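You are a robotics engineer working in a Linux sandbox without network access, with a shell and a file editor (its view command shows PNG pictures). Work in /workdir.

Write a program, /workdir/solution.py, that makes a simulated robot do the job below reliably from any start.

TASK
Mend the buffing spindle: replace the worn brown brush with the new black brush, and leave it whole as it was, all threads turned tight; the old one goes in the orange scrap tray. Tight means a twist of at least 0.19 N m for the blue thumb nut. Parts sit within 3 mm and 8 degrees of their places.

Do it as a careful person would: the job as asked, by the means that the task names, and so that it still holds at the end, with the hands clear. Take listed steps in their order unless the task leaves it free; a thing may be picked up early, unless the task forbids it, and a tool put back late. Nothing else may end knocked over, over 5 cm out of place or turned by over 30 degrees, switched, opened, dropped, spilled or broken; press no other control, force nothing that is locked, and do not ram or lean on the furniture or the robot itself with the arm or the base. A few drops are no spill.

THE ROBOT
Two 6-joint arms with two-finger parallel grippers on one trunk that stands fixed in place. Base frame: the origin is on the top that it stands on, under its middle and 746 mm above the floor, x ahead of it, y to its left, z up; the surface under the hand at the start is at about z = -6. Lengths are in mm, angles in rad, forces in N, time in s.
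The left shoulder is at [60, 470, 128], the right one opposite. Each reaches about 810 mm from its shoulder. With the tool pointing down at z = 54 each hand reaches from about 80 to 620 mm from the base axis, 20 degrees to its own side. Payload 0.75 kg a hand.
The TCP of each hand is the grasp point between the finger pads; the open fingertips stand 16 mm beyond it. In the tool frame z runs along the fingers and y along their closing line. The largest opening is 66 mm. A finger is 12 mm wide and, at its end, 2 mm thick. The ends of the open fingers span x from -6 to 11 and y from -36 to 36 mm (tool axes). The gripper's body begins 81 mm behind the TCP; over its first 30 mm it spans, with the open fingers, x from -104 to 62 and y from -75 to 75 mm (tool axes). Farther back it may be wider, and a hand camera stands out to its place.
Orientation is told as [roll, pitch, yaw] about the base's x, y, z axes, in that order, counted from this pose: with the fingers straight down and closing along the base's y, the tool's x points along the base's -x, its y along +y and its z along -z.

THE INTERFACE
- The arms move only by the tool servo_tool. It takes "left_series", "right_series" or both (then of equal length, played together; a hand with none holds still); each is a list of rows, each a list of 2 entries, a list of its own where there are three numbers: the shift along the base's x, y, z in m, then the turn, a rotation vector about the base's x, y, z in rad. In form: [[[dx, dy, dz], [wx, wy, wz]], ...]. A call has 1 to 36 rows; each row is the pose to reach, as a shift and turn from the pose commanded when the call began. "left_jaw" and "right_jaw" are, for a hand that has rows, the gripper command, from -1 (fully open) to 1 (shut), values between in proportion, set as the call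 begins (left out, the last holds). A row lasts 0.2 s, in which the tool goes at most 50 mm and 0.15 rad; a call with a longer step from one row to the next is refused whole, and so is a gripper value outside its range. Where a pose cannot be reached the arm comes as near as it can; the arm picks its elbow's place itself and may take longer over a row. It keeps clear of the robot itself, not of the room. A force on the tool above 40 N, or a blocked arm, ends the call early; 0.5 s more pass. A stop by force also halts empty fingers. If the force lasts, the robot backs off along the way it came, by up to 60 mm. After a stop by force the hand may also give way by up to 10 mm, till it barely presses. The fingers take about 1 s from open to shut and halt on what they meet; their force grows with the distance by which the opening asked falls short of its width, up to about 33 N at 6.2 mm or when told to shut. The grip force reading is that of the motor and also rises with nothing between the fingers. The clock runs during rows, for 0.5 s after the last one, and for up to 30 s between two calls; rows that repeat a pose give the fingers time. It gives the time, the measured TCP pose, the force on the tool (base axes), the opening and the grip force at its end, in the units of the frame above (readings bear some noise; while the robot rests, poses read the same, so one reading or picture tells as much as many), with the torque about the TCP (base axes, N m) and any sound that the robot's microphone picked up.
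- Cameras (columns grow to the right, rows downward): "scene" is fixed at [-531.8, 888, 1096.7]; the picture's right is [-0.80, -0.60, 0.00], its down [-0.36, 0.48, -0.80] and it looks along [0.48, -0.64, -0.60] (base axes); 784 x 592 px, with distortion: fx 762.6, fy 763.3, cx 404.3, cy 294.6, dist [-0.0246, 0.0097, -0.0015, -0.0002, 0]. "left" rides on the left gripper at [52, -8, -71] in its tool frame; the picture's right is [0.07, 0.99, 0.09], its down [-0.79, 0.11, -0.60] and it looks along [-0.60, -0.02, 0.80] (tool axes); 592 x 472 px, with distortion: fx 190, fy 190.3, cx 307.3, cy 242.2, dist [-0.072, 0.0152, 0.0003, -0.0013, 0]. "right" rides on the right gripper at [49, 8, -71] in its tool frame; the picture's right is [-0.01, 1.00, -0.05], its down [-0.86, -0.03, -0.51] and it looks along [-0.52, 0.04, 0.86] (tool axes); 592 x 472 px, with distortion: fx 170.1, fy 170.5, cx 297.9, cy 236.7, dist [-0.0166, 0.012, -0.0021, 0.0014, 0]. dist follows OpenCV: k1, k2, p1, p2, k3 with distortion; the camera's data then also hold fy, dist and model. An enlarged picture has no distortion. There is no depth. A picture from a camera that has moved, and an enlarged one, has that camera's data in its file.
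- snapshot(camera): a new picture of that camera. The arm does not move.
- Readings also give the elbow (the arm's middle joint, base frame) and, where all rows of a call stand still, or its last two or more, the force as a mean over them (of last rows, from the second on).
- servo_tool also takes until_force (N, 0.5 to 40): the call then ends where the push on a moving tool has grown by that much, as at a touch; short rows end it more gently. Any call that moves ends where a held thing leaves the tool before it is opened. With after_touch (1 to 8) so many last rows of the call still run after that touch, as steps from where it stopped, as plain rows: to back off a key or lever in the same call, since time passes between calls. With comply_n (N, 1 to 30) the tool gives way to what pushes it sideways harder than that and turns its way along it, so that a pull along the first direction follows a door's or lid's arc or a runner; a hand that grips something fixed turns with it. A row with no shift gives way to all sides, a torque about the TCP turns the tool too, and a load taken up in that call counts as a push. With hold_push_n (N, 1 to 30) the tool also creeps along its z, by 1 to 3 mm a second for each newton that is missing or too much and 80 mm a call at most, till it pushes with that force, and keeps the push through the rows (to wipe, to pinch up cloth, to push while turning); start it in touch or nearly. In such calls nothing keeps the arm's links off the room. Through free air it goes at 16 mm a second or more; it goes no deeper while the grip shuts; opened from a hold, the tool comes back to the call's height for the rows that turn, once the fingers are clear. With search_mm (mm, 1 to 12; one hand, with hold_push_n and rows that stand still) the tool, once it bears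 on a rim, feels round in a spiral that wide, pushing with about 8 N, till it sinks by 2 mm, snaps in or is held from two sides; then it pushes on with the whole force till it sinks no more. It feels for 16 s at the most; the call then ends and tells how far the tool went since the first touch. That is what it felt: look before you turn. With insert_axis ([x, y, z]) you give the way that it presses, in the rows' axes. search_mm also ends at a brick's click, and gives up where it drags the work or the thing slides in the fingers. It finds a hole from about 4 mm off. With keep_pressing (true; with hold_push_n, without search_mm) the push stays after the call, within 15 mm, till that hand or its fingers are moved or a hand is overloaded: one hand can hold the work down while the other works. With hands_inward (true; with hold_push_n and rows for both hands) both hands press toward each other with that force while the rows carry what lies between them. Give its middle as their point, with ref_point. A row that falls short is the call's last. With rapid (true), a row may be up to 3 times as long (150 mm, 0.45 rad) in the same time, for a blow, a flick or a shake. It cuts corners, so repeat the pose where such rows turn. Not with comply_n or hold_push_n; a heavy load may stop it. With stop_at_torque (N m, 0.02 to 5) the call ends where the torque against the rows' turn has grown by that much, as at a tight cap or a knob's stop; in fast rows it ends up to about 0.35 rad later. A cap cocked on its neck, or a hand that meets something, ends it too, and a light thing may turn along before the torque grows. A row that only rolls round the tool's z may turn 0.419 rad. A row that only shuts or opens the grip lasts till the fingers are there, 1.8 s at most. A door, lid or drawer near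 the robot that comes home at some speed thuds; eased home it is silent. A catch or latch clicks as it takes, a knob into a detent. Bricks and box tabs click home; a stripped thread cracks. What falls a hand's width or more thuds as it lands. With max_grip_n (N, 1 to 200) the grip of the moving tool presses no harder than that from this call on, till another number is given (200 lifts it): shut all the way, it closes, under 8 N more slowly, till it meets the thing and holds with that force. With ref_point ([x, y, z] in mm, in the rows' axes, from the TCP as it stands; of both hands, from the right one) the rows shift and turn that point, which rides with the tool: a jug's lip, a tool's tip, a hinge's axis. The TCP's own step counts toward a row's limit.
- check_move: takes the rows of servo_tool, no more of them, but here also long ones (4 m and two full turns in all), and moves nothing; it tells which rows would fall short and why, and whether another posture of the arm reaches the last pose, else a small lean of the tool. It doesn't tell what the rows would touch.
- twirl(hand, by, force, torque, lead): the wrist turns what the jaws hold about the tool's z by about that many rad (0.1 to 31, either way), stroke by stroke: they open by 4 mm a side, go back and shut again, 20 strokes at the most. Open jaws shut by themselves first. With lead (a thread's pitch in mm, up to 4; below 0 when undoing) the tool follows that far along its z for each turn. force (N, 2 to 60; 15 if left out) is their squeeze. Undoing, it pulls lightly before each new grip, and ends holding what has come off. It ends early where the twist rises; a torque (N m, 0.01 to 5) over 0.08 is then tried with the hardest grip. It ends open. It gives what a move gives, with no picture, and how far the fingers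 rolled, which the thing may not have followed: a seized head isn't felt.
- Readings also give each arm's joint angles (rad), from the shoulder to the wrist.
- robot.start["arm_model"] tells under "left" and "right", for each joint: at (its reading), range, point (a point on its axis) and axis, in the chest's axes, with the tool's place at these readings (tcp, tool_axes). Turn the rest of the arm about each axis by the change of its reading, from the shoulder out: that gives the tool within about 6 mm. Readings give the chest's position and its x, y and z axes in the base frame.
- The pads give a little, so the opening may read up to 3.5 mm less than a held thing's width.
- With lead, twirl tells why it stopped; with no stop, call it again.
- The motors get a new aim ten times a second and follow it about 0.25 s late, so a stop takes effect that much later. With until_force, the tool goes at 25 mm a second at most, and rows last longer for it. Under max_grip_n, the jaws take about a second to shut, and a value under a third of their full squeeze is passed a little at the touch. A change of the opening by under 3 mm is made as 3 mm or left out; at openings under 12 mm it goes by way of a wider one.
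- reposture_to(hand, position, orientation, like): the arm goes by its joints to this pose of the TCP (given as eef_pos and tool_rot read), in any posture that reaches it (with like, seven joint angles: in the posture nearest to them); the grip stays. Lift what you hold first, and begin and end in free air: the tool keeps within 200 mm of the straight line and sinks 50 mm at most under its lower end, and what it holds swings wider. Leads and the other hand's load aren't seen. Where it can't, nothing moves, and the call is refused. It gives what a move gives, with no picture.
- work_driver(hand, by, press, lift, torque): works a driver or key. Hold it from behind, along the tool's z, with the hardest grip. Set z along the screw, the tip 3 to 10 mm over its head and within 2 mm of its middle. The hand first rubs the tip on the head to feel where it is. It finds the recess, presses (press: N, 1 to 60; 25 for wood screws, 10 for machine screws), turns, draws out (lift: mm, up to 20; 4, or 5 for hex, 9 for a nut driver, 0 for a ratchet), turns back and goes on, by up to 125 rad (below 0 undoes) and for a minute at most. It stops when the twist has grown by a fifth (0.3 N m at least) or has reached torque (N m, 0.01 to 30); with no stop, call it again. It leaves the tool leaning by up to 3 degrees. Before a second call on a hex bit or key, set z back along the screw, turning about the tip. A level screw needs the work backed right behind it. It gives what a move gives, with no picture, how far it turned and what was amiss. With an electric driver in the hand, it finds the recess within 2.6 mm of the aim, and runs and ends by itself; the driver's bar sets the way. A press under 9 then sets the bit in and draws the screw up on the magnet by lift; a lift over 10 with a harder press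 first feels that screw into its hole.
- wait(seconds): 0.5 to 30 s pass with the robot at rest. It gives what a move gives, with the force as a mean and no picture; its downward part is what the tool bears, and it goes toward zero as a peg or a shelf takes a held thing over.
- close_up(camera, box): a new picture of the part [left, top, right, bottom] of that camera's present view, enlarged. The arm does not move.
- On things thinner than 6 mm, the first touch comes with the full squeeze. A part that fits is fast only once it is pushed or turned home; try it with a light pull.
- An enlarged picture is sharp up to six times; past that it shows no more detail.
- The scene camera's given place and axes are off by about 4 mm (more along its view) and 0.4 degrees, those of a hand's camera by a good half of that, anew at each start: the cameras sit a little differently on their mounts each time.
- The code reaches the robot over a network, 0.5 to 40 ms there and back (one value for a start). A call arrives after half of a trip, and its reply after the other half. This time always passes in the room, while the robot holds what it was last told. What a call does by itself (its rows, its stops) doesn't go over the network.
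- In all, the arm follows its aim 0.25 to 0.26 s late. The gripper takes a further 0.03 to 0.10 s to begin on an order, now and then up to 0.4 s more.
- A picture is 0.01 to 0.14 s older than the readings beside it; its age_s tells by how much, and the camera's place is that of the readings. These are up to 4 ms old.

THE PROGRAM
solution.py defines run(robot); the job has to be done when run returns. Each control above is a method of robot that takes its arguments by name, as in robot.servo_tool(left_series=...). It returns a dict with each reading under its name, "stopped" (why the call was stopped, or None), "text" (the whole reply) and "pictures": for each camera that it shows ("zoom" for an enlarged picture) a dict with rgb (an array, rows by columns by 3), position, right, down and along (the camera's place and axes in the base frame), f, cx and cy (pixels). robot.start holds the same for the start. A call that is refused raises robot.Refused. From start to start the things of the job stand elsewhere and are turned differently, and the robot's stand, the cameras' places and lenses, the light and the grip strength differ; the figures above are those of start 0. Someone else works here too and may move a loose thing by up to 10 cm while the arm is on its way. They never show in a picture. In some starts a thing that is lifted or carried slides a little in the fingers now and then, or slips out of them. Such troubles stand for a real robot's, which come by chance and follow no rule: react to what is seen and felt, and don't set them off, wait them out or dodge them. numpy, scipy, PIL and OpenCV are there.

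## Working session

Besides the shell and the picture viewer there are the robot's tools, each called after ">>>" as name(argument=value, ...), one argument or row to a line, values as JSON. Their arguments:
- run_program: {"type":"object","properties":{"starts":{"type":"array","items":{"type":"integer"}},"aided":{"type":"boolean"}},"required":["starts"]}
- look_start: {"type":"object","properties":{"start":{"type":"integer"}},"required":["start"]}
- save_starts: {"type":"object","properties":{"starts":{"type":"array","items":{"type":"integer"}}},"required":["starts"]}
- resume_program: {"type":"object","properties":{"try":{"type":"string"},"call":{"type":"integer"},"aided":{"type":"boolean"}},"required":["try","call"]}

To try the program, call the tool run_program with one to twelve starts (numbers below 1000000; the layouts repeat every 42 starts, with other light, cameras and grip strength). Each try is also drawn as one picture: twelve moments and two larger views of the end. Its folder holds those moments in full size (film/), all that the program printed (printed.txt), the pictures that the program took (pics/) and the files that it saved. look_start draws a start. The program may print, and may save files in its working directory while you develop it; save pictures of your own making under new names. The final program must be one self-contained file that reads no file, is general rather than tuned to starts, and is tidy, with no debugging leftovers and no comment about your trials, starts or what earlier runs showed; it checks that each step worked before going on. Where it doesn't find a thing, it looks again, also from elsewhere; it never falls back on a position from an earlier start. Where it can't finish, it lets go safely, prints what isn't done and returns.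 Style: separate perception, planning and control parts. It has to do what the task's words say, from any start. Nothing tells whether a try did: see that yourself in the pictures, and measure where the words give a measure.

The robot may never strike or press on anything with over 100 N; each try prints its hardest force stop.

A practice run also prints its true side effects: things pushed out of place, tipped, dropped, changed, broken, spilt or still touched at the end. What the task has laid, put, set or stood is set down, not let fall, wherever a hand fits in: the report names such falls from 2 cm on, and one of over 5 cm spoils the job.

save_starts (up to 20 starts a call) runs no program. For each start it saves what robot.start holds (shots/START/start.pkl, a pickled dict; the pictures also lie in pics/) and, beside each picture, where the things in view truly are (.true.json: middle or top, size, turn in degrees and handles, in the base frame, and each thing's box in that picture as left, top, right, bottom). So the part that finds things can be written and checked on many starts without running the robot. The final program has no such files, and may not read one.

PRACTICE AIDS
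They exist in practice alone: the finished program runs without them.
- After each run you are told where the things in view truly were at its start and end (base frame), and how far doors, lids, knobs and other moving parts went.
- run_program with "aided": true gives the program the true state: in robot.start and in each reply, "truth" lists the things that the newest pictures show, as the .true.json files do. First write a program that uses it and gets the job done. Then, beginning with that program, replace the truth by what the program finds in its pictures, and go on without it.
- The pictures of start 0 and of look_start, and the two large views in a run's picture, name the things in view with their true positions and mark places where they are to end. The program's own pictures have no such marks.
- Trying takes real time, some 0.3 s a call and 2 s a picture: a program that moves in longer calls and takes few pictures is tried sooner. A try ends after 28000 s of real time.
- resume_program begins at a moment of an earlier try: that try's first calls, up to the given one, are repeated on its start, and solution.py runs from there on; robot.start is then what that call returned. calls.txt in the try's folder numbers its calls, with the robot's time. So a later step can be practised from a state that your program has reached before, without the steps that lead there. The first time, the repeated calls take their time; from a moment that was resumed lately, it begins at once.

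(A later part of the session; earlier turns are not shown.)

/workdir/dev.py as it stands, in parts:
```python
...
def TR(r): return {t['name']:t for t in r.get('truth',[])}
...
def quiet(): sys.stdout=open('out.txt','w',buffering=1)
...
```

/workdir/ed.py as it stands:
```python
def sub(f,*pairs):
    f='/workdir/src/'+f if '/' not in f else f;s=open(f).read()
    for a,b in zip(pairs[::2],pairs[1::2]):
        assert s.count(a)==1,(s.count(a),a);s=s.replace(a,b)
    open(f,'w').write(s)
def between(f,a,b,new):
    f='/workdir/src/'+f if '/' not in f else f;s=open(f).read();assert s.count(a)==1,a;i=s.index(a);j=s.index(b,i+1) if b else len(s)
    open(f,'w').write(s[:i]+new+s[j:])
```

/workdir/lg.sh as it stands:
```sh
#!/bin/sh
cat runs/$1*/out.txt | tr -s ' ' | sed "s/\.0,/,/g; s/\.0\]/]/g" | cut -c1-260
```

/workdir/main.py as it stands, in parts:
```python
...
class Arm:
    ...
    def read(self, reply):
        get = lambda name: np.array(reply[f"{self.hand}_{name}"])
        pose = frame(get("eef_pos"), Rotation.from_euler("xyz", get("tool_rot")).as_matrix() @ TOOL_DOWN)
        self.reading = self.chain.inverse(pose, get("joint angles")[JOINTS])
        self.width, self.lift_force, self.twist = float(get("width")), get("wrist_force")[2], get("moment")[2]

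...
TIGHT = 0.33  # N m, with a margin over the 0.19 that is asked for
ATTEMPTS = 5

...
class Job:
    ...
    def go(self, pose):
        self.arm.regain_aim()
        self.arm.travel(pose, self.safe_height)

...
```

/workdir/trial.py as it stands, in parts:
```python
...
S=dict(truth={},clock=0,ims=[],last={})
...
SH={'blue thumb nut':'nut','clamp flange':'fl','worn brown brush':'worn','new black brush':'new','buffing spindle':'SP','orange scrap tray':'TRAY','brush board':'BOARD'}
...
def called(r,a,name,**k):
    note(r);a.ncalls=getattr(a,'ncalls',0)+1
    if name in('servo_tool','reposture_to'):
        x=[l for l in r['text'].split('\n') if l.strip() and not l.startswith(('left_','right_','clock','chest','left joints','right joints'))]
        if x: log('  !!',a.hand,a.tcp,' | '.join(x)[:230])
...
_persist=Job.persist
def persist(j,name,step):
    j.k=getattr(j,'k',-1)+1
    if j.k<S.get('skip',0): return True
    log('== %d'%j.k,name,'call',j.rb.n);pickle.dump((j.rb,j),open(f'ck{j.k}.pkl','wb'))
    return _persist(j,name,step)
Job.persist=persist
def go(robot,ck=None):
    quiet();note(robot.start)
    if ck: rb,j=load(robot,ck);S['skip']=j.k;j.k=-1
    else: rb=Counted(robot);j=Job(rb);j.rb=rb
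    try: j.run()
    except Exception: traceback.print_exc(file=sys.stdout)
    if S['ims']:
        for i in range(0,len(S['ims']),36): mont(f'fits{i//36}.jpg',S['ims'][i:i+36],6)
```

```bash
cd /workdir && ./lg.sh 023_start32; echo; ./lg.sh 023_start0 | grep -v -E '^[0-9]+ (released|grasp|taken)'
```

```text
0 == 0 finding the things call 0 nut(362,-33,131 t0) fl(362,-33,114 t0) worn(362,-33,87 t0) new(427,138,25 t17) SP(362,-33,68 t0 y-88) TRAY(323,-277,13 t0) BOARD(359,183,9 t0)
cal [2. 2.2] [-21.1 0.2 9.9 35.2 18.1 60.3 -24.8 -13.7 17. 102.3 -27. -8. ]
102 == 1 taking off the nut call 50 
119 measure r thumb nut [362.3 -26.1 140.1] d [2.3 3.9 3.1] t0.2 k0.975 gap2.0 
197 turned True [363. -25.6 144.3] thread 4.3 Mz -0.03 nut(362,-32,136 t0)
202 leave 
209 grasp [ 0.1 -0.3 4.3] lean 0.00 w32.1 
214 taken [363.6 -25. 172.6] F 2.3 nut(363,-33,160 t0)
219 inhand True [ 0.7 -1.1 4.2] [-1.4 -0.7] 0.98 nut(227,-125,54 t1)
236 lowered -4.0 [ 228.1 -115.9 17.5] maxF 17.1 nut(227,-122,6 t0)
239 released 
239 == 2 taking off the flange call 122 
249 measure r flange [362.2 -26.3 122.1] d [-0.8 -0.7 -1.4] t0.3 k0.989 gap2.0 
261 grasp [-0.2 -0.7 9.6] lean 0.00 w26.4 fl(362,-32,116 t0)
267 taken [361.9 -26.1 175.9] F -6.2 fl(362,-32,159 t0)
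272 inhand True [-3. -1. 10.] [0.2 0.2] 0.83 fl(144,-114,52 t1)
291 lowered -2.9 [ 143.1 -118.1 20.1] maxF 12.8 fl(143,-119,5 t0)
294 released 
294 == 3 putting the worn brush in the tray call 156 
300 tray [ 322.5 -270. 0.3] 
309 measure r worn brush [362.4 -26.4 109.4] d [ 0.1 -0.1 -0.1] t0.3 k0.997 gap2.0 
322 grasp [-0. -0.7 5.2] lean 0.05 w39.9 
333 taken [361.7 -27.5 198.7] F -3.9 worn(361,-35,170 t0)
339 inhand True [ 0.6 -1. 5.5] [-3.4 0.1] 0.88 worn(321,-276,68 t2)
356 lowered -3.2 [ 325.1 -266.5 48.5] maxF 22.6 worn(325,-272,24 t0)
358 released worn(322,-277,24 t0)
365 measure r worn brush [ 321.3 -271.9 45.8] d [-4.1 -4.5 2.7] t1.5 k0.993 gap2.1 
369 tray [ 322.5 -270. 0.3] 
369 == 4 mounting the new brush call 204 
381 measure l spacer [361.6 -31.2 64.5] d [-0.8 -4.8 -3. ] t0.9 k1.014 gap1.5 
391 measure l new brush [430.8 139. 42.7] d [ 3.3 -1. 4.7] t18.5 k1.020 gap1.0 
401 grasp [-0.5 0. 7.4] lean 0.16 w41.4 
405 taken [434.8 138.5 71.2] F -1.9 new(431,136,46 t17)
416 inhand True [-0.8 1. 6.4] [-15.9 0.3] 0.84 new(359,-33,171 t1)
460 lowered 0.4 [359.9 -28.9 112.7] maxF 8.6 new(362,-33,87 t0)
463 released 
470 measure l new brush [361.9 -31.4 106.8] d [ 0.3 -0.2 0.4] t0.7 k1.009 gap1.1 
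470 == 5 mounting the flange call 264 
485 measure r new brush [361.7 -27. 109.6] d [-0.2 4.4 3.1] t0.3 k0.997 gap2.0 
496 measure r flange [ 143.6 -116. 11.8] d [-1.2 -0.7 1.7] t0.4 k0.990 gap2.2 
513 grasp [-0.1 -0. 8.1] lean 0.00 w24.9 
516 taken [ 143.3 -120.2 41.6] F -4.3 fl(143,-124,27 t1)
528 inhand True [-1.3 -1. 11.2] [-3.6 0.1] 0.86 fl(363,-32,161 t4)
569 lowered 1.2 [360.3 -28.4 134.6] maxF 10.4 fl(362,-33,117 t0)
572 released fl(362,-33,114 t0)
578 measure r flange [362. -27. 122.6] d [ 0.3 -0. 0.4] t0.2 k0.988 gap2.0 
578 == 6 mounting the nut call 328 
584 lowfit #37 0.20 [4.4 2. 1.1] nut(205,-208,6 t0)
587 measure r thumb nut FAIL [ 228.7 -117.1 13.3] k0.988 gap2.0 
602 measure r thumb nut [ 204.8 -204.7 13.8] d [ 0.5 1. -1.5] t0.9 k1.001 gap2.2 
612 grasp [-0.1 1.8 4.1] lean 0.00 w32.4 worn(325,-276,24 t0) TRAY(327,-275,13 t0)
616 taken [ 204.3 -208.9 40.1] F -4.5 nut(204,-213,29 t0)
628 inhand True [-1.1 -0.9 5.2] [-1.8 -0.1] 0.99 nut(363,-33,161 t1)
659 lowered 3.6 [360. -31.1 153.6] maxF 5.2 nut(362,-35,141 t2) fl(362,-35,114 t0) new(362,-35,87 t0) SP(362,-35,68 t0 y-89)
661 inhand True [-3.1 -0.8 5.3] [-2.6 -0.1] 0.96 nut(362,-30,164 t3)
682 lowered 17.9 [359.2 -30.6 167.9] maxF 7.4 nut(361,-34,155 t3)
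682 inhand True [-3.1 -0.8 5.3] [-2.7 -0.3] 0.96 
695 unsettled [ 0.5 0.8 -1. ] nut(363,-32,154 t2)
709 lowered 17.7 [359.6 -29.8 167.7] maxF 6.5 nut(361,-33,155 t3)
709 inhand True [-3. -0.8 5.3] [-2.5 -0.4] 0.97 
734 lowered 11.7 [358. -29.8 161.7] maxF 6.3 nut(360,-34,149 t2)
735 inhand True [-3. -0.8 5.2] [-2.7 -0.3] 0.95 nut(360,-32,159 t2)
771 lowered -0.8 [360.3 -31.5 149.1] maxF 10.1 nut(362,-35,136 t0)
774 released 
780 measure r thumb nut [362.8 -28.5 145.2] d [ 0.8 -1.5 1.1] t0.7 k1.008 gap2.3 
780 == 7 tightening the nut call 452 
799 unsettled [-0.4 0.5 1.8] 
871 !! right [370.3 -41.1 139.8] stopped in row 9 (right hand): the torque grew by the amount asked; the commanded pose is now the measured one nut(370,-46,129 t0) fl(370,-45,114 t0) new(371,-46,87 t0) SP(370,-46,68 t0 y-109)
871 turned False [370.6 -41.5 138.7] thread 5.6 Mz -0.36 
875 leave 
881 measure r thumb nut [370.4 -39.5 137.9] d [-0.2 2. -1.3] t0.2 k1.004 gap2.0 
903 leave [1, -3, -1, -1, 3, 4, 0, 2, -1, 0, -36, -3, -3, 4, 6, 0, -3, 0, -2, 33, 37] 
903 == 8 clearing the hand call 525 
The spindle is mended.

0 == 0 finding the things call 0 nut(387,-50,127 t0) fl(387,-50,112 t0) worn(387,-50,83 t0) new(317,126,24 t1) SP(387,-50,65 t0 y-119) TRAY(284,-303,9 t0) BOARD(340,142,5 t0)
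cal [1.9 2.1] [-12.1 -2.5 -1.3 18.3 20.2 -23.1 -15.3 -3.9 4.9 60.1 -13.2 12.2]
103 == 1 taking off the nut call 50 
121 measure r thumb nut [387.4 -46.6 135.2] d [ 2.4 0.9 -1.8] t0.1 k0.997 gap1.2 
251 turned True [385.3 -48.3 143.4] thread 9.0 Mz -0.01 nut(385,-52,135 t0) fl(386,-52,112 t0) worn(386,-52,83 t0) SP(386,-52,65 t0 y-119)
256 leave 
273 inhand True [-0.9 -0.9 5.4] [-1.7 -0.6] 0.99 nut(245,-142,44 t0)
289 lowered 0.3 [ 246.4 -139.6 15.2] maxF 16.3 nut(247,-142,2 t0)
291 == 2 taking off the flange call 145 
301 measure r flange [385.7 -47.8 118.9] d [0.4 0.5 0.7] t0.2 k0.991 gap1.5 
323 inhand True [-3.3 -1. 8. ] [0.6 0.3] 0.82 fl(169,-108,43 t1)
342 lowered -0.5 [ 166.2 -111.3 14.8] maxF 11.4 fl(167,-111,0 t0)
345 == 3 putting the worn brush in the tray call 178 
351 tray [ 287.5 -300. -5.7] 
361 measure r worn brush [385.5 -48.2 105.5] d [-0.2 -0.4 -0.4] t0.1 k1.000 gap1.8 
390 inhand True [-1.1 -0.6 4.5] [-4.4 -0.2] 0.85 worn(286,-305,60 t1)
406 lowered -0.7 [ 285.9 -300.3 44.9] maxF 21.4 worn(286,-303,20 t0)
415 measure r worn brush [ 287. -299.9 43.3] d [-0.3 0.2 2.9] t0.2 k0.987 gap1.1 
419 tray [ 287.5 -300. -5.7] 
419 == 4 mounting the new brush call 225 
429 measure r spacer [385.8 -48.1 62. ] d [ 0.4 0.1 -1.1] t0.7 k0.998 gap1.3 
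439 measure r new brush [315.8 129.5 47.3] d [-1.7 2. 9.3] t0.6 k1.006 gap1.1 
473 inhand True [ 0.6 -0.6 7.7] [-18.1 0.8] 0.86 new(385,-57,182 t1)
503 lowered 32.1 [383.3 -50.7 144.4] maxF 10.0 new(385,-52,115 t1)
509 lowfit #28 0.77 [ 0.4 -0.4 0. ] new(386,-51,161 t1)
509 inhand True [ 0.5 -0.9 7.5] [-17.8 -0.6] 0.77 
552 lowered 0.2 [384.3 -48.8 112.3] maxF 13.5 new(386,-51,83 t0)
562 measure r new brush [386.2 -47.2 105.7] d [0.4 0.9 0.8] t0.0 k1.000 gap1.3 
562 == 5 mounting the flange call 306 
572 measure r flange [ 167.2 -108.7 8.2] d [-0.9 -0.5 1.3] t1.1 k0.993 gap1.4 
595 inhand True [-0.4 -0.9 7.5] [0.7 0.1] 0.86 fl(386,-49,153 t2)
605 lowered 55.7 [384.2 -49. 181.8] maxF 4.3 fl(384,-53,168 t1)
605 inhand True [-0.4 -0.9 7.5] [0.6 0. ] 0.85 
642 lowered 6.2 [385.4 -47.4 132.4] maxF 3.6 fl(385,-52,119 t0)
644 inhand True [ 0. -0.9 6.7] [-0.3 0.2] 0.86 fl(383,-51,155 t0)
674 lowered 18.1 [386.4 -46.7 143.5] maxF 3.7 fl(386,-50,130 t1)
676 inhand True [ 0.1 -0.9 6.7] [-0.3 0.2] 0.87 fl(386,-51,152 t1)
709 lowered 3.1 [385.2 -47.3 128.4] maxF 7.2 fl(385,-51,115 t1)
714 inhand True [-0.1 -0.9 6.9] [-1.6 0.4] 0.86 fl(383,-49,148 t1)
748 lowered 1.4 [385.1 -48.3 127. ] maxF 7.4 fl(386,-52,114 t1)
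757 measure r flange [385.9 -47.6 119.4] d [-0.3 -0.4 0.8] t0.4 k1.009 gap0.8 
757 == 6 mounting the nut call 421 
767 measure r thumb nut [ 246.8 -139.5 10.2] d [-0.8 -0.3 0.4] t0.2 k1.003 gap0.9 
800 inhand True [-0.6 -0.9 3.6] [-1.4 -0.9] 0.98 nut(385,-50,154 t1)
826 lowered -1.9 [385.2 -48. 146.4] maxF 5.9 nut(386,-51,135 t0)
835 measure r thumb nut [385.7 -47.3 142.7] d [-0.2 0.3 -0.2] t0.5 k1.007 gap1.4 
835 == 7 tightening the nut call 468 
934 !! right [383.4 -49. 142.7] stopped in row 12 (right hand): the torque grew by the amount asked; the commanded pose is now the measured one nut(382,-52,127 t0) fl(382,-52,112 t0) new(382,-52,83 t0) SP(382,-52,65 t0 y-127)
934 turned False [383.2 -48.3 136.5] thread 8.3 Mz -0.26 
938 leave [-2, 2, -3, -3, 2, 2, 6, 3, 9, 2, 3, 1, 5, 3, 7, 0, -5, 1, 1, -3, -26] 
944 measure r thumb nut [382.2 -48.1 135.5] d [-1. 0.1 -1. ] t0.2 k1.002 gap0.1 
962 leave [-3, -3, -1, 0, 2, 3, -4, 27, 32, 34, 35] 
962 == 8 clearing the hand call 543 
The spindle is mended.
```

View /workdir/runs/023_start39/fits0.jpg

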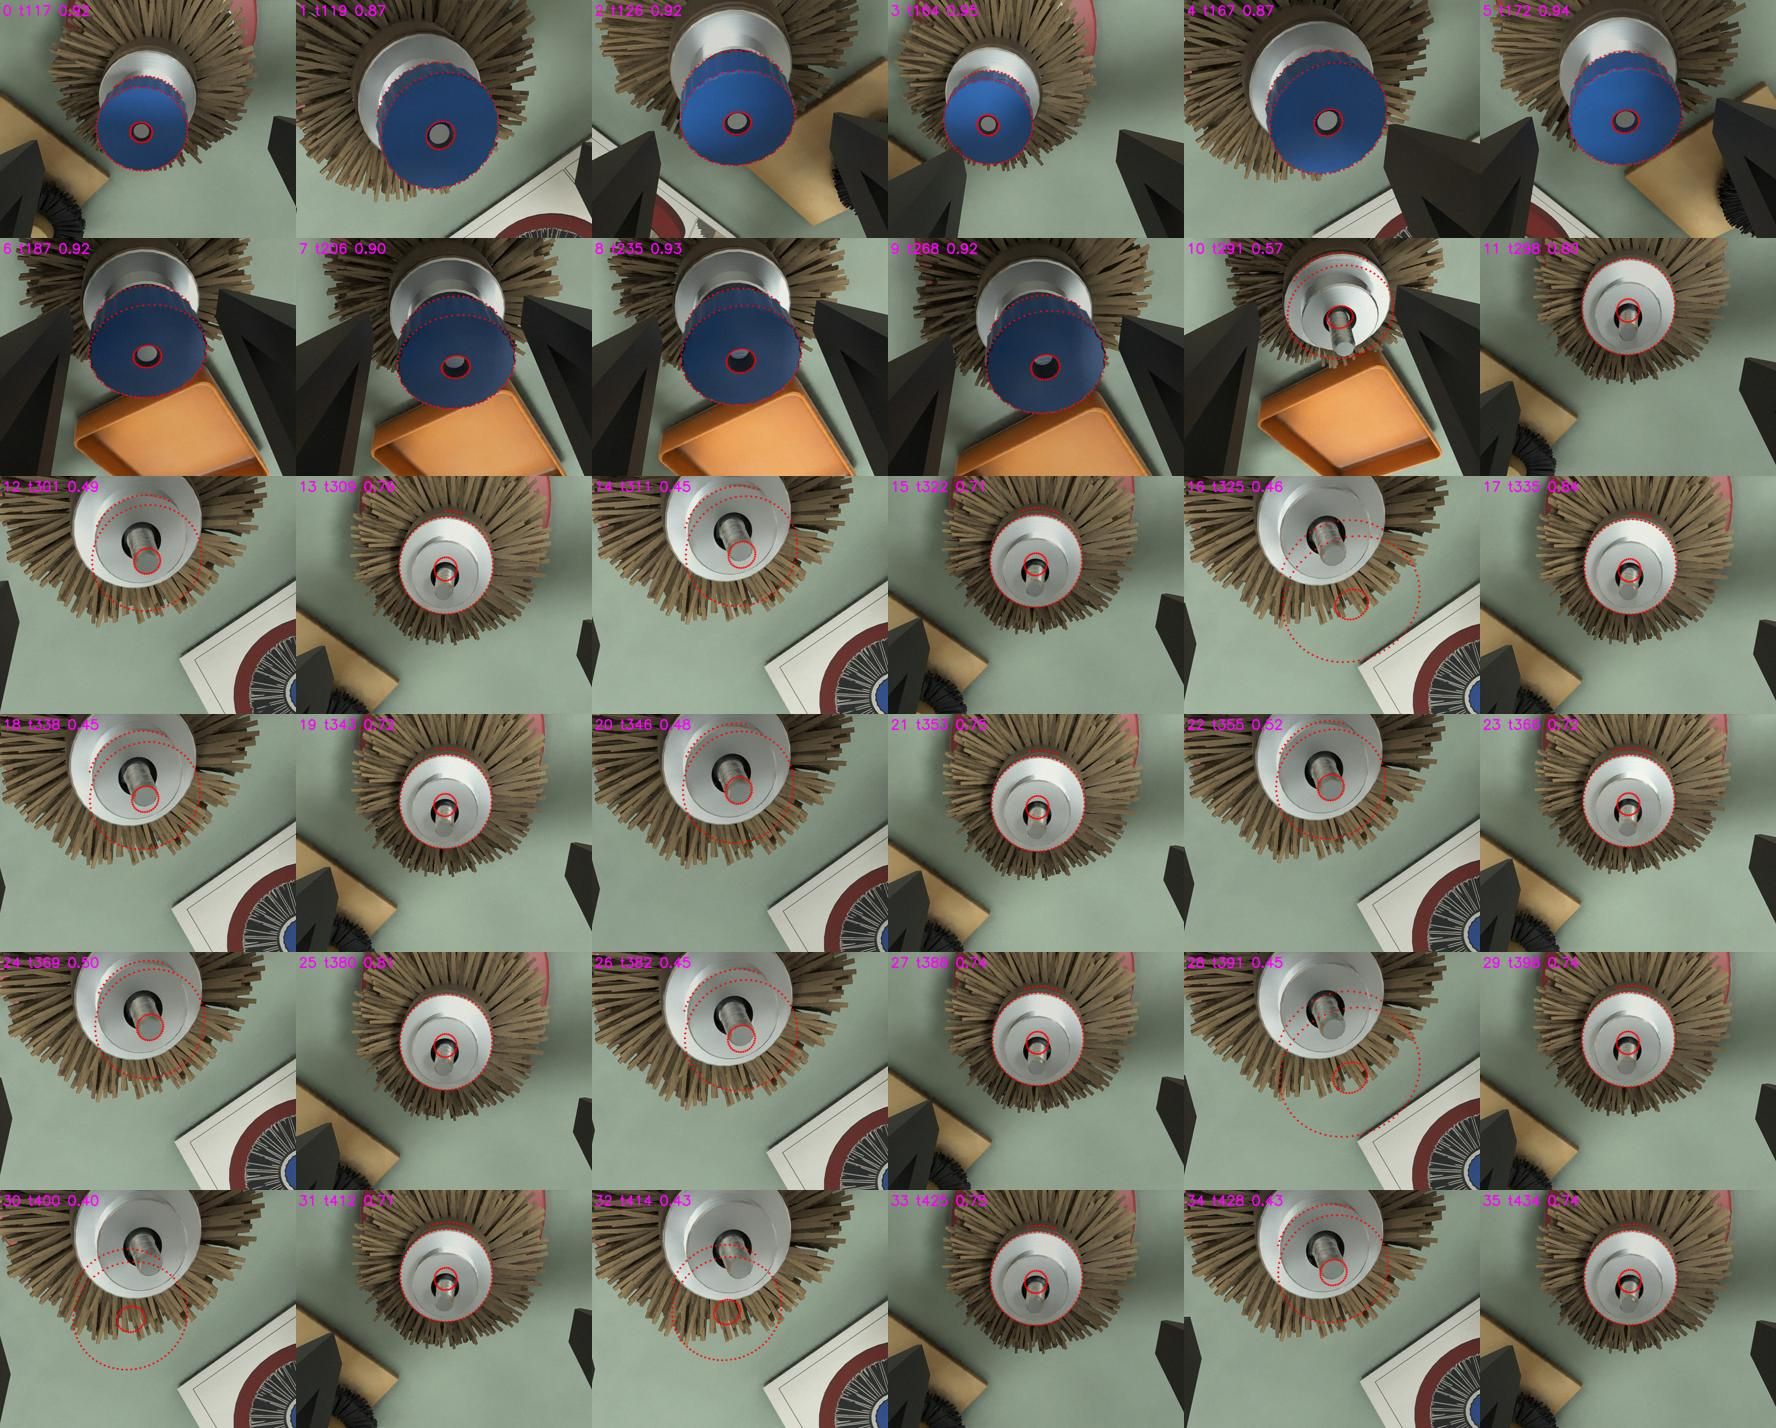

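```bash
cd /workdir && ls runs/023_start39 | head -30; sed -n 60,150p runs/023_start39/calls.txt | cut -c1-150 | awk '{printf "%s | ", $0} NR%3==0{print ""}' | tr -s ' ' | head -40
```

```text
calls.txt
ck0.pkl
ck1.pkl
ck2.pkl
film
film.png
fits0.jpg
fits1.jpg
low10.pkl
low12.pkl
low13.pkl
low14.pkl
low15.pkl
low16.pkl
low18.pkl
low19.pkl
low20.pkl
low21.pkl
low22.pkl
low23.pkl
low24.pkl
low26.pkl
low27.pkl
low28.pkl
low29.pkl
low30.pkl
low31.pkl
low32.pkl
low33.pkl
low34.pkl
60 126.5 s close_up | 61 129.9 s servo_tool | 62 132.3 s servo_tool | 
63 133.4 s servo_tool | 64 135.4 s servo_tool | 65 137.3 s servo_tool | 
66 139.2 s servo_tool | 67 141.1 s servo_tool | 68 143.1 s servo_tool | 
69 146.5 s servo_tool | 70 148.6 s servo_tool | 71 150.7 s servo_tool | 
72 152.9 s servo_tool | 73 155.0 s servo_tool | 74 157.1 s servo_tool | 
75 159.2 s servo_tool | 76 160.4 s servo_tool | 77 161.7 s servo_tool | 
78 163.0 s servo_tool | 79 164.3 s servo_tool | 80 164.3 s close_up | 
81 166.6 s servo_tool | 82 166.6 s close_up | 83 168.0 s servo_tool | 
84 168.9 s servo_tool | 85 171.6 s servo_tool | 86 171.6 s close_up | 
87 174.0 s servo_tool | 88 176.3 s servo_tool | 89 178.6 s servo_tool | 
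90 180.8 s servo_tool | 91 182.9 s servo_tool | 92 185.1 s servo_tool | 
93 187.3 s servo_tool | 94 187.3 s close_up | 95 188.7 s servo_tool | 
96 192.1 s servo_tool | 97 193.6 s servo_tool | 98 196.9 s servo_tool | 
99 198.2 s servo_tool | 100 201.5 s servo_tool | 101 202.7 s servo_tool | 
102 206.0 s servo_tool | 103 206.0 s close_up | 104 208.2 s servo_tool | 
105 210.4 s servo_tool | 106 212.7 s servo_tool | 107 214.8 s servo_tool | 
108 217.1 s servo_tool | 109 218.3 s servo_tool | 110 221.6 s servo_tool | 
111 222.7 s servo_tool | 112 226.0 s servo_tool | 113 227.3 s servo_tool | 
114 230.7 s servo_tool | 115 231.8 s servo_tool | 116 235.1 s servo_tool | 
117 235.1 s close_up | 118 237.4 s servo_tool | 119 239.5 s servo_tool | 
120 241.9 s servo_tool | 121 244.1 s servo_tool | 122 246.5 s servo_tool | 
123 248.8 s servo_tool | 124 249.9 s servo_tool | 125 253.2 s servo_tool | 
126 254.6 s servo_tool | 127 257.9 s servo_tool | 128 259.2 s servo_tool | 
129 262.9 s servo_tool | 130 264.1 s servo_tool | 131 267.6 s servo_tool | 
132 267.6 s close_up | 133 269.8 s servo_tool | 134 272.0 s servo_tool | 
135 273.3 s servo_tool | 136 276.7 s servo_tool | 137 278.0 s servo_tool | 
138 281.4 s servo_tool | 139 282.7 s servo_tool | 140 286.0 s servo_tool | 
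141 287.3 s servo_tool | 142 290.9 s servo_tool | 143 290.9 s close_up | 
144 292.4 s servo_tool | 145 294.1 s servo_tool | 146 296.1 s servo_tool | 
147 297.2 s servo_tool | 148 298.5 s servo_tool | 149 298.5 s close_up | 
150 301.2 s servo_tool | 
```

View /workdir/runs/023_start39/film.png

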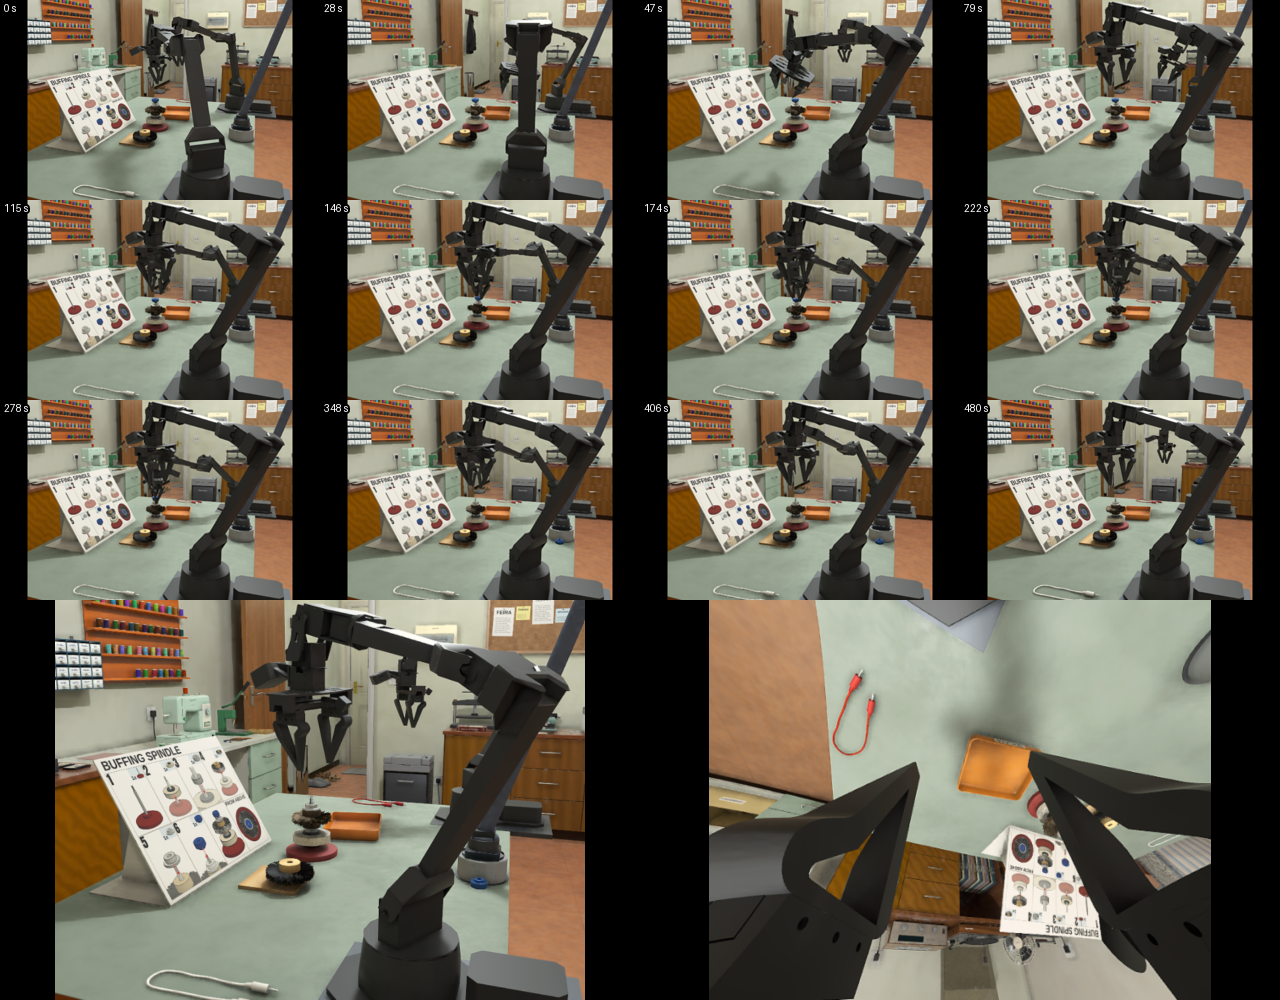

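```bash
cd /workdir && python - <<'E'
from ed import *
sub('/workdir/trial.py',"""    if name in('servo_tool','reposture_to'):
        x=""","""    if name in('servo_tool','reposture_to','wait','twirl'):
        a.read(r);T=a.tool;h=a.hand;f=S.setdefault('f',None) or open('detail.txt','w',buffering=1);S['f']=f
        tt=[]
        for kk,n in SH.items():
            t=TR(r).get(kk)
            if t:
                v='%s(%g,%g,%g t%g y%g)'%(n,*t['centre'],t['tilt'],t['yaw'])
                if S.setdefault('dl',{}).get(n)!=v: tt.append(v);S['dl'][n]=v
        who=[fr.name for fr in traceback.extract_stack() if fr.filename.endswith('main.py')][-4:-1]
        print(a.robot.n,'%.0f'%S['clock'],'/'.join(w[:6] for w in who if w not in('play','move')),T[:3,3],np.degrees(T[:2,2]),'q%.1f'%a.reading[5],'lag',((a.reading-a.aim)*1000).round().astype(int),'F',np.round(r[h+'_wrist_force']).astype(int),'M%.2f'%a.twist,'w%.1f'%a.width,*tt,file=f)
        x=""")
E
cat > dt.sh <<'E'
#!/bin/sh
awk -v a=$2 -v b=$3 '$1>=a && $1<=b' runs/$1*/detail.txt | tr -s ' ' | sed "s/\[ /[/g; s/ \]/]/g" | cut -c1-230
E
chmod +x dt.sh
cat > solution.py <<'E'
import sys; sys.path.insert(0,"/workdir")
import trial
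def run(robot): trial.go(robot,'023_start39/ck1',stop=2)
E
python - <<'E'
import sys; sys.path.insert(0,'/workdir')
from ed import *
sub('/workdir/trial.py',"def go(robot,ck=None):\n    quiet();","def go(robot,ck=None,stop=99):\n    S['stop']=stop;quiet();",
"    if j.k<S.get('skip',0): return True\n","    if j.k<S.get('skip',0) or j.k>S['stop']: return True\n",
"    return _persist(j,name,step)","    return j.k==S['stop'] or _persist(j,name,step)")
E
sed -i 's/^ATTEMPTS = 5/ATTEMPTS = 1/' main.py
```

```text
(no output)
```

>>> resume_program(
  try="023_start39",
  call=50,
  aided=true,
)

```text
start 39: the program ran to its end; ended at 263 s after 89 calls; force stops 4, the hardest at 55 N; side effects: bs scrap was pushed out of place; bs flange is still touched; bs nut is still touched; picture: runs/024_start39/film.png
truly, at the start (base frame, mm): buffing spindle middle [384.0, 1.0, 69.0], turned -125.0 degrees; cotton buffing wheel middle [384.0, 1.0, 41.0], turned -125.0 degrees; steel spacer middle [384.0, 1.0, 60.0], turned -125.0 degrees; new black brush middle [357.0, 185.0, 29.0], turned -73.0 degrees; clamp flange middle [384.0, 1.0, 115.0], turned -125.0 degrees; blue thumb nut middle [384.0, 1.0, 132.0], turned 150.0 degrees; worn brown brush middle [384.0, 1.0, 87.0], turned -125.0 degrees; scrap top [348.0, -224.0, 4.0], turned -79.0 degrees; brush board middle [391.0, 171.0, 10.0], turned -88.0 degrees; orange scrap tray middle [348.0, -224.0, 15.0], turned -79.0 degrees; leaflet middle [614.0, 145.0, 132.0], turned -90.0 degrees
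truly, at the end (base frame, mm): buffing spindle middle [227.0, -102.0, 69.0], turned -46.0 degrees; cotton buffing wheel middle [226.0, -102.0, 41.0], turned -46.0 degrees; steel spacer middle [226.0, -102.0, 60.0], turned -46.0 degrees; new black brush middle [357.0, 185.0, 29.0], turned -73.0 degrees; clamp flange middle [226.0, -102.0, 115.0], turned -47.0 degrees; blue thumb nut middle [227.0, -102.0, 136.0], turned -4.0 degrees; worn brown brush middle [226.0, -102.0, 87.0], turned -46.0 degrees; scrap top [368.0, -300.0, 4.0], turned -64.0 degrees; orange scrap tray middle [368.0, -300.0, 15.0], turned -64.0 degrees; white plug middle [245.0, 535.0, 5.0], turned -100.0 degrees; brush board middle [391.0, 171.0, 10.0], turned -88.0 degrees; white plug middle [244.0, 575.0, 5.0], turned 147.0 degrees; white lead middle [339.0, 557.0, 2.0]; leaflet middle [614.0, 145.0, 132.0], turned -90.0 degrees
```

```bash
cd /workdir && ./lg.sh 024_start39; ./dt.sh 024_start39 61 125
```

```text
103 == 1 taking off the nut call 50 nut(384,1,132 t0) fl(384,1,115 t0) worn(384,1,87 t0) new(357,185,29 t1) SP(384,1,69 t0 y-125) TRAY(348,-224,15 t0) BOARD(391,171,10 t0)
111 measure r thumb nut [384.7 -0.3 141.4] d [-0.3 2.2 4.4] t0.1 k0.971 gap0.9 
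119 grasp [-1.6 0.5 5.9] lean 0.19 w32.0 
148 unsettled [1.1 1.1 5.2] nut(372,-17,137 t5) fl(373,-16,120 t5) worn(374,-14,92 t5) SP(375,-13,74 t5 y-133)
157 measure r thumb nut [379.4 -8.9 141.3] d [ 7.3 9.9 -0.1] t0.1 k1.001 gap0.9 nut(378,-7,132 t0) fl(379,-8,115 t0) worn(379,-7,87 t0) SP(378,-7,69 t0 y-133)
209 turned True [379. -10.5 145.4] thread 5.9 Mz 0.0 nut(378,-9,136 t0) fl(378,-10,115 t0) worn(378,-9,87 t0) SP(378,-9,69 t0 y-130)
214 leave 
222 grasp [-0.9 0.3 5.9] lean 0.10 w31.3 
236 !! right [372.1 -18.7 154.7] stops so far: 1, the hardest at 40 N | stopped in row 7 (right hand): the force on the tool passed its limit at 40 N (the readings are from after the stop); the commanded pose is now the measured one nut(370,-18,139 t3) fl(369,
Trouble in taking off the nut: stopped in row 7 (right hand): the force on the tool passed its limit at 40 N (the readings are from after the stop); the commanded pose is now the measured one
239 !! right [362.3 -27. 150.9] stops so far: 1, the hardest at 40 N nut(360,-27,136 t0) fl(360,-28,115 t0) worn(360,-27,87 t0) SP(360,-27,69 t0 y-127)
242 !! right [340.3 -35.9 152.2] stops so far: 1, the hardest at 40 N nut(338,-36,138 t2) fl(338,-36,117 t2) worn(337,-35,89 t2) SP(337,-35,71 t2 y-103)
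245 !! right [326.5 -89.6 154.2] stops so far: 1, the hardest at 40 N nut(325,-89,139 t4) fl(324,-89,118 t3) worn(323,-88,91 t3) SP(322,-87,72 t3 y-68) TRAY(350,-230,15 t0)
249 !! right [ 286. -138.7 159.2] stops so far: 1, the hardest at 40 N nut(286,-137,145 t12) fl(286,-132,125 t12) worn(286,-126,98 t12) SP(286,-123,80 t12 y-31) TRAY(355,-246,15 t0)
251 !! right [ 280.3 -161.1 157.6] stops so far: 2, the hardest at 40 N | stopped in row 9 (right hand): the force on the tool passed its limit at 40 N (the readings are from after the stop); the commanded pose is now the measured one nut(281,-158,148 t20) fl(
253 !! right [ 280.1 -162.9 180. ] stops so far: 2, the hardest at 40 N nut(281,-160,166 t4) fl(280,-161,146 t4) worn(278,-162,118 t4) SP(277,-162,100 t4 y-29) TRAY(368,-300,15 t0)
253 !! right [ 279.6 -163.5 178.2] stops so far: 2, the hardest at 40 N nut(280,-161,164 t4) fl(279,-162,144 t4) worn(277,-162,116 t4) SP(276,-163,98 t4 y-29)
254 !! right [ 280.1 -163.8 177.7] stops so far: 2, the hardest at 40 N nut(282,-162,164 t5) worn(278,-164,116 t4) SP(277,-164,97 t4 y-59)
255 !! right [ 278.5 -166.2 179.4] stops so far: 2, the hardest at 40 N nut(280,-164,165 t5) fl(278,-165,145 t5) worn(276,-166,117 t5) SP(275,-167,99 t5 y-59)
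257 !! right [ 226.1 -104.6 179.9] stops so far: 2, the hardest at 40 N nut(227,-102,167 t2) fl(228,-102,146 t2) worn(228,-101,118 t2) SP(229,-100,100 t2 y-44)
258 !! right [234. -89.4 129.7] stops so far: 3, the hardest at 55 N | stopped in row 6 (right hand): the force on the tool passed its limit at 55 N (the readings are from after the stop); the commanded pose is now the measured one nut(232,-93,136 t0) fl(232,-
260 !! right [232.9 -90.8 169.2] stops so far: 3, the hardest at 55 N nut(231,-95,175 t1) fl(231,-95,154 t1) worn(230,-96,126 t1) SP(230,-96,108 t1 y-43)
261 !! right [232.7 -91.4 168.8] stops so far: 3, the hardest at 55 N 
262 !! right [232.3 -92.6 168.2] stops so far: 3, the hardest at 55 N fl(230,-97,153 t2)
263 !! right [228.9 -97.9 130.2] stops so far: 4, the hardest at 55 N | stopped in row 6 (right hand): the force on the tool passed its limit at 49 N (the readings are from after the stop); the commanded pose is now the measured one nut(227,-102,136 t0) fl(226
263 == 2 clearing the hand call 139 
Not done: taking off the nut; taking off the flange; putting the worn brush in the tray; mounting the new brush; mounting the flange; mounting the nut; tightening the nut
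61 119 grasp/squeez/set_ja [383.6 -2.7 146.9] [6.4 9.1] q-0.0 lag [-1 36 6 -2 5 -1] F [0 0 0] M0.00 w32.0
62 121 lift/slide [382.6 -6.1 147.4] [5.6 8.2] q-0.1 lag [-4 40 -6 0 33 -8] F [-6 -8 -10] M-0.02 w32.0 nut(383,-3,132 t0 y150) fl(383,-3,115 t0 y-129) worn(383,-3,87 t0 y-129) SP(383,-3,69 t0 y-129)
63 123 lift/slide [382.3 -1.7 148.3] [5.2 7.3] q-0.0 lag [2 65 -43 -3 52 2] F [-4 -6 -6] M-0.01 w32.0 nut(382,2,133 t1 y150) fl(382,1,116 t1 y-131) worn(382,1,88 t1 y-131) SP(382,1,70 t1 y-131)
64 125 lift/slide [382.5 -0.7 147.8] [4.5 6.9] q-0.1 lag [-1 53 -15 3 37 -14] F [-11 -16 -11] M0.02 w32.0 nut(382,3,132 t0 y151) fl(382,3,115 t0 y-131) worn(382,3,87 t0 y-131) SP(382,3,69 t0 y-131)
65 127 lift/slide [385.3 -3.7 150.1] [4.2 6.1] q-0.1 lag [-4 51 -18 0 44 -7] F [-3 -5 -17] M-0.01 w32.0 nut(385,-1,134 t1 y151) fl(385,-1,117 t1 y-131) worn(385,-1,90 t1 y-131) SP(384,-2,71 t1 y-131)
66 129 lift/slide [384.9 -3.4 150.2] [4.1 6.] q-0.1 lag [0 57 -1 0 24 -2] F [-6 -8 -19] M0.00 w32.0 nut(384,-1,134 t1 y151) fl(384,-1,117 t1 y-132) worn(384,-1,90 t1 y-132) SP(384,-1,71 t1 y-132)
67 130 lift/slide [382.5 -1.5 150.7] [3.8 5.7] q-0.1 lag [2 52 2 1 21 -4] F [-6 -9 -18] M0.01 w32.0 nut(382,1,135 t1 y151) fl(382,1,118 t1 y-131) worn(381,1,90 t1 y-131) SP(381,0,72 t1 y-131)
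68 132 lift/slide [382.7 -2.2 152.1] [3.5 5.] q-0.0 lag [-1 57 -9 -1 32 -6] F [-6 -10 -19] M0.02 w32.0 nut(382,0,136 t2 y151) fl(382,0,119 t2 y-131) worn(381,0,92 t2 y-131) SP(381,-1,73 t2 y-131)
69 135 reach_/slide [367.9 -15.7 153.1] [3.7 6.3] q-0.1 lag [7 -94 266 7 -121 -15] F [8 14 -7] M0.08 w32.0 nut(368,-12,137 t6 y154) fl(369,-11,120 t6 y-126) worn(370,-8,93 t6 y-126) SP(371,-7,75 t6 y-126)
70 138 reach_/settle [371.3 -23.9 153.7] [7. 9.5] q-0.0 lag [0 -41 178 -8 -160 7] F [3 5 -8] M0.06 w32.0 nut(372,-20,138 t7 y153) fl(374,-18,121 t7 y-136) worn(376,-16,94 t7 y-136) SP(377,-14,76 t7 y-136)
71 140 reach_/settle [370.8 -24.2 153.7] [6.8 9.5] q-0.0 lag [6 40 11 6 -5 -14] F [-3 -4 -9] M0.05 w32.0 fl(373,-18,121 t7 y-134) worn(375,-16,94 t7 y-134) SP(376,-14,76 t7 y-134)
72 142 reach_/settle [371.2 -21.6 152.8] [6.8 9.8] q-0.0 lag [6 26 5 2 -10 -11] F [1 0 -3] M0.01 w31.6 nut(372,-17,137 t6 y153) fl(373,-16,120 t6 y-133) worn(375,-14,93 t6 y-133) SP(376,-12,74 t6 y-133)
73 144 reach_/settle [371.1 -20.4 152.3] [7. 9.7] q-0.0 lag [6 17 0 -2 -6 -2] F [4 6 4] M0.04 w31.6 nut(372,-16,137 t5 y153) fl(373,-15,120 t5 y-132) worn(374,-13,92 t5 y-132) SP(375,-11,74 t5 y-132)
74 146 reach_/settle [371.3 -20.2 151.9] [6.7 10.] q-0.1 lag [2 9 -2 5 -13 -18] F [9 14 10] M0.04 w31.6 nut(372,-16,136 t5 y154) fl(373,-15,120 t5 y-133) worn(374,-13,92 t5 y-133) SP(375,-12,74 t5 y-133)
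75 148 reach_/settle [371. -21.3 152.1] [6.8 9.9] q-0.0 lag [3 1 -6 0 -16 -5] F [10 17 14] M0.04 w31.6 nut(372,-17,137 t5 y153) fl(373,-16,120 t5 y-133) worn(374,-14,92 t5 y-133) SP(375,-13,74 t5 y-133)
76 149 reach_/back_o/set_ja [367.7 -27.6 139.8] [5.6 7.5] q-0.0 lag [3 9 1 -2 -1 1] F [-3 -4 0] M0.00 w46.6 nut(378,-7,132 t0 y152) fl(379,-8,115 t0 y-135) worn(379,-7,87 t0 y-134) SP(378,-7,69 t0 y-133)
77 151 back_o/rise_t [367.1 -28.8 167.3] [5.4 7.2] q-0.0 lag [3 8 -89 -3 97 -4] F [-6 -9 -3] M0.03 w46.6
78 152 go/travel [371.4 -20.8 188.3] [1.6 2.5] q-0.0 lag [2 211 -421 6 336 -10] F [-7 -10 -3] M0.00 w46.6
79 154 <genex/measur/roll [371.5 -20.7 187.9] [1.4 2.3] q-1.5 lag [1 14 6 -2 -1 -1448] F [0 2 1] M-0.01 w46.6
81 156 <genex/measur/roll [371.1 -20.4 185.6] [1.2 2.] q1.5 lag [2 20 2 0 2 2994] F [4 8 4] M-0.04 w46.6
83 157 <genex/measur/roll [370.9 -20.5 184.3] [1.2 2.] q0.0 lag [1 16 14 1 -5 -1494] F [4 8 3] M-0.01 w46.6
84 158 turn_n/stradd/set_ja [371. -20.5 184.3] [1.2 2.] q0.0 lag [1 16 14 1 -4 4] F [-6 -8 -4] M0.00 w46.6
85 161 stradd/settle [380.1 -10.2 164.4] [1.8 2.2] q-0.1 lag [1 81 -39 -6 -25 -56] F [0 1 0] M0.02 w46.6
87 163 stradd/settle [380.1 -9.1 142.] [-0.1 -0.] q-0.1 lag [0 88 -52 2 41 1] F [-6 -10 -2] M0.01 w46.6
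88 165 stradd/settle [380. -8.9 144.1] [-0.1 0.1] q-0.1 lag [-2 22 -19 0 15 -3] F [1 1 -1] M0.01 w46.6
89 168 turn_n/stradd/roll [379.7 -10. 140.1] [-0.3 -0.5] q2.8 lag [-3 34 -5 -2 9 2839] F [5 8 2] M0.01 w46.6
91 169 turn_n/squeez/set_ja [379.5 -9.5 139.7] [-0.3 -0.3] q2.8 lag [-3 29 5 1 1 -3] F [6 8 2] M0.00 w30.9 nut(378,-7,132 t0 y151)
92 172 remove/turn_n/roll [379.7 -9.2 140.5] [0. -0.2] q-2.8 lag [-2 23 13 -3 -6 -5588] F [10 14 6] M-0.05 w30.6 nut(379,-8,133 t0 y107) fl(379,-8,115 t0 y-136) worn(379,-8,87 t0 y-134) SP(379,-8,69 t0 y-134)
93 173 remove/turn_n/set_ja [379.7 -9.2 140.6] [0. -0.1] q-2.8 lag [-2 22 15 -3 -8 0] F [-3 -6 -3] M0.00 w47.6
94 177 remove/turn_n/roll [378.8 -9.2 138.9] [-0.4 -0.3] q2.8 lag [-2 27 11 2 -2 5593] F [8 13 2] M0.00 w47.6
95 178 turn_n/squeez/set_ja [379.6 -9.8 141.5] [-0.1 -0.3] q2.8 lag [-2 27 4 -2 3 -3] F [-1 -3 1] M0.06 w31.3
96 181 remove/turn_n/roll [380.2 -9. 142.4] [0.1 0.1] q-2.8 lag [-3 22 9 -2 -6 -5589] F [-6 -10 -4] M-0.01 w30.6 nut(378,-8,134 t0 y63)
97 183 remove/turn_n/set_ja [379.7 -9.5 143.6] [-0. -0.] q-2.8 lag [-3 25 -1 -1 4 4] F [-5 -7 -4] M0.00 w48.6 nut(379,-8,134 t0 y63)
98 186 remove/turn_n/roll [379.6 -9. 147.8] [0.2 0.3] q2.8 lag [-2 25 -15 -1 12 5594] F [-7 -10 -3] M0.03 w48.6
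100 188 turn_n/settle [379.7 -8.8 138.1] [-0.6 -0.7] q2.8 lag [-3 58 -45 1 32 -2] F [-6 -10 -3] M0.01 w48.6
101 190 turn_n/settle [379.5 -9.6 148.4] [0. -0.1] q2.8 lag [-2 5 -7 -2 7 -2] F [-4 -6 -3] M0.06 w48.6
102 192 turn_n/squeez/set_ja [379.7 -10.1 144.4] [-0.3 -0.4] q2.8 lag [-3 26 14 0 -5 4] F [-4 -9 -5] M0.04 w31.6 nut(379,-8,134 t0 y62)
103 195 remove/turn_n/roll [378.8 -9.3 146.] [-0.4 -0.5] q-2.8 lag [-1 39 -15 0 14 -5586] F [-7 -10 -5] M-0.02 w30.9 nut(378,-8,135 t0 y20) fl(379,-8,115 t0 y-135) SP(378,-8,69 t0 y-133)
104 196 remove/turn_n/set_ja [378.8 -8.9 146.6] [-0.3 -0.3] q-2.8 lag [-1 37 -15 2 11 2] F [-3 -4 -4] M-0.03 w47.9
105 200 remove/turn_n/roll [378.8 -9.1 141.2] [-0.6 -0.6] q2.8 lag [-1 36 6 2 -1 5596] F [0 -1 -3] M0.03 w47.9
106 201 turn_n/squeez/set_ja [379.9 -8.9 141.6] [-0.2 -0.3] q2.8 lag [-2 25 25 0 -18 -4] F [6 9 0] M0.01 w31.6
107 204 remove/turn_n/roll [380.1 -10.1 142.8] [-0.5 -0.8] q-2.8 lag [-3 46 -18 -2 16 -5589] F [6 10 3] M-0.07 w31.3 nut(378,-9,136 t0 y-23) fl(378,-10,115 t0 y-132) worn(378,-9,87 t0 y-131) SP(378,-9,69 t0 y-130)
108 206 remove/turn_n/set_ja [380.3 -9.7 140.7] [-0.5 -0.8] q-2.8 lag [-3 45 -9 -1 8 -2] F [9 14 3] M-0.04 w48.3
109 209 remove/turn_n/roll [379.7 -9.9 142.6] [-0.4 -0.7] q2.8 lag [-2 36 1 0 3 5592] F [4 7 -1] M0.00 w48.3
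111 210 leave_/back_o/set_ja [379.5 -10.2 141.5] [-0.5 -0.8] q2.8 lag [-2 33 10 0 -1 -3] F [4 5 -1] M0.02 w63.2
112 212 back_o/rise_t [380.2 -9.1 175.] [2.8 3.9] q2.8 lag [-2 -84 121 -2 -95 -3] F [8 12 3] M-0.01 w63.2
113 214 remove/leave_/roll [379.3 -9.5 172.9] [2.9 4.1] q0.0 lag [-1 37 5 0 1 -2797] F [5 7 0] M0.00 w63.2
114 215 take/grasp/set_ja [379.3 -9.6 173.4] [3. 4.2] q0.0 lag [-1 33 10 0 -2 1] F [-1 -1 -4] M0.03 w46.2
115 217 grasp/settle [378.7 -11. 169.4] [3.3 4.6] q-0.1 lag [-1 -1 87 -2 -55 -60] F [10 15 3] M0.02 w46.2
117 220 take/grasp [378.2 -11.3 150.5] [3.3 4.7] q-0.0 lag [0 14 109 -1 -83 6] F [10 15 3] M-0.01 w46.2
118 222 grasp/squeez/set_ja [378.5 -11.9 151.1] [3.1 4.7] q-0.0 lag [-2 35 5 0 1 -4] F [9 14 2] M-0.04 w31.3
119 225 take/slide [378.4 -12.3 151.8] [-0.3 4.2] q-0.6 lag [-18 88 -95 45 90 -519] F [-6 -8 -7] M0.04 w30.9 nut(377,-10,136 t0 y7) fl(377,-10,115 t0 y-132) worn(377,-10,87 t0 y-131) SP(377,-10,69 t0 y-130)
120 228 lift/slide [377.3 -13. 161.5] [-1.3 2.6] q-0.6 lag [0 103 -145 -4 127 0] F [-7 -10 -18] M0.02 w30.6 nut(376,-11,145 t2 y10) fl(376,-11,124 t2 y-127) worn(375,-11,96 t2 y-126) SP(374,-11,78 t2 y-125)
121 230 lift/slide [379.3 -9.7 156.] [-2.5 1.4] q-0.5 lag [-1 155 -185 1 123 5] F [5 7 -16] M-0.06 w30.6 nut(378,-8,139 t3 y10) fl(377,-9,118 t3 y-127) worn(376,-9,90 t3 y-126) SP(375,-10,72 t3 y-125)
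122 232 lift/slide [375.3 -16.1 171.] [-2.5 1.1] q-0.5 lag [0 -23 140 -4 -31 -7] F [4 6 -20] M0.01 w30.3 nut(374,-14,154 t2 y11) fl(373,-15,133 t2 y-128) worn(372,-15,106 t2 y-127) SP(371,-15,87 t2 y-126)
123 234 lift/slide [374.9 -16.2 166.2] [-3. 0.5] q-0.5 lag [1 52 113 -2 -44 -7] F [7 10 -22] M0.01 w30.3 nut(373,-15,150 t3 y11) fl(373,-16,128 t3 y-128) worn(372,-16,101 t3 y-127) SP(371,-16,82 t3 y-126)
124 236 lift/slide [372.1 -18.7 154.7] [-4.1 -1.1] q-0.5 lag [3 56 157 -3 -55 18] F [-6 -9 -6] M0.02 w29.9 nut(370,-18,139 t3 y14) fl(369,-19,118 t3 y-131) worn(368,-20,90 t3 y-130) SP(367,-21,72 t3 y-129)
125 239 lift/slide [362.3 -27. 150.9] [-6.8 -4.7] q-0.5 lag [5 37 -54 4 96 11] F [0 1 0] M0.07 w30.3 nut(360,-27,136 t0 y14) fl(360,-28,115 t0 y-129) worn(360,-27,87 t0 y-128) SP(360,-27,69 t0 y-127)
```

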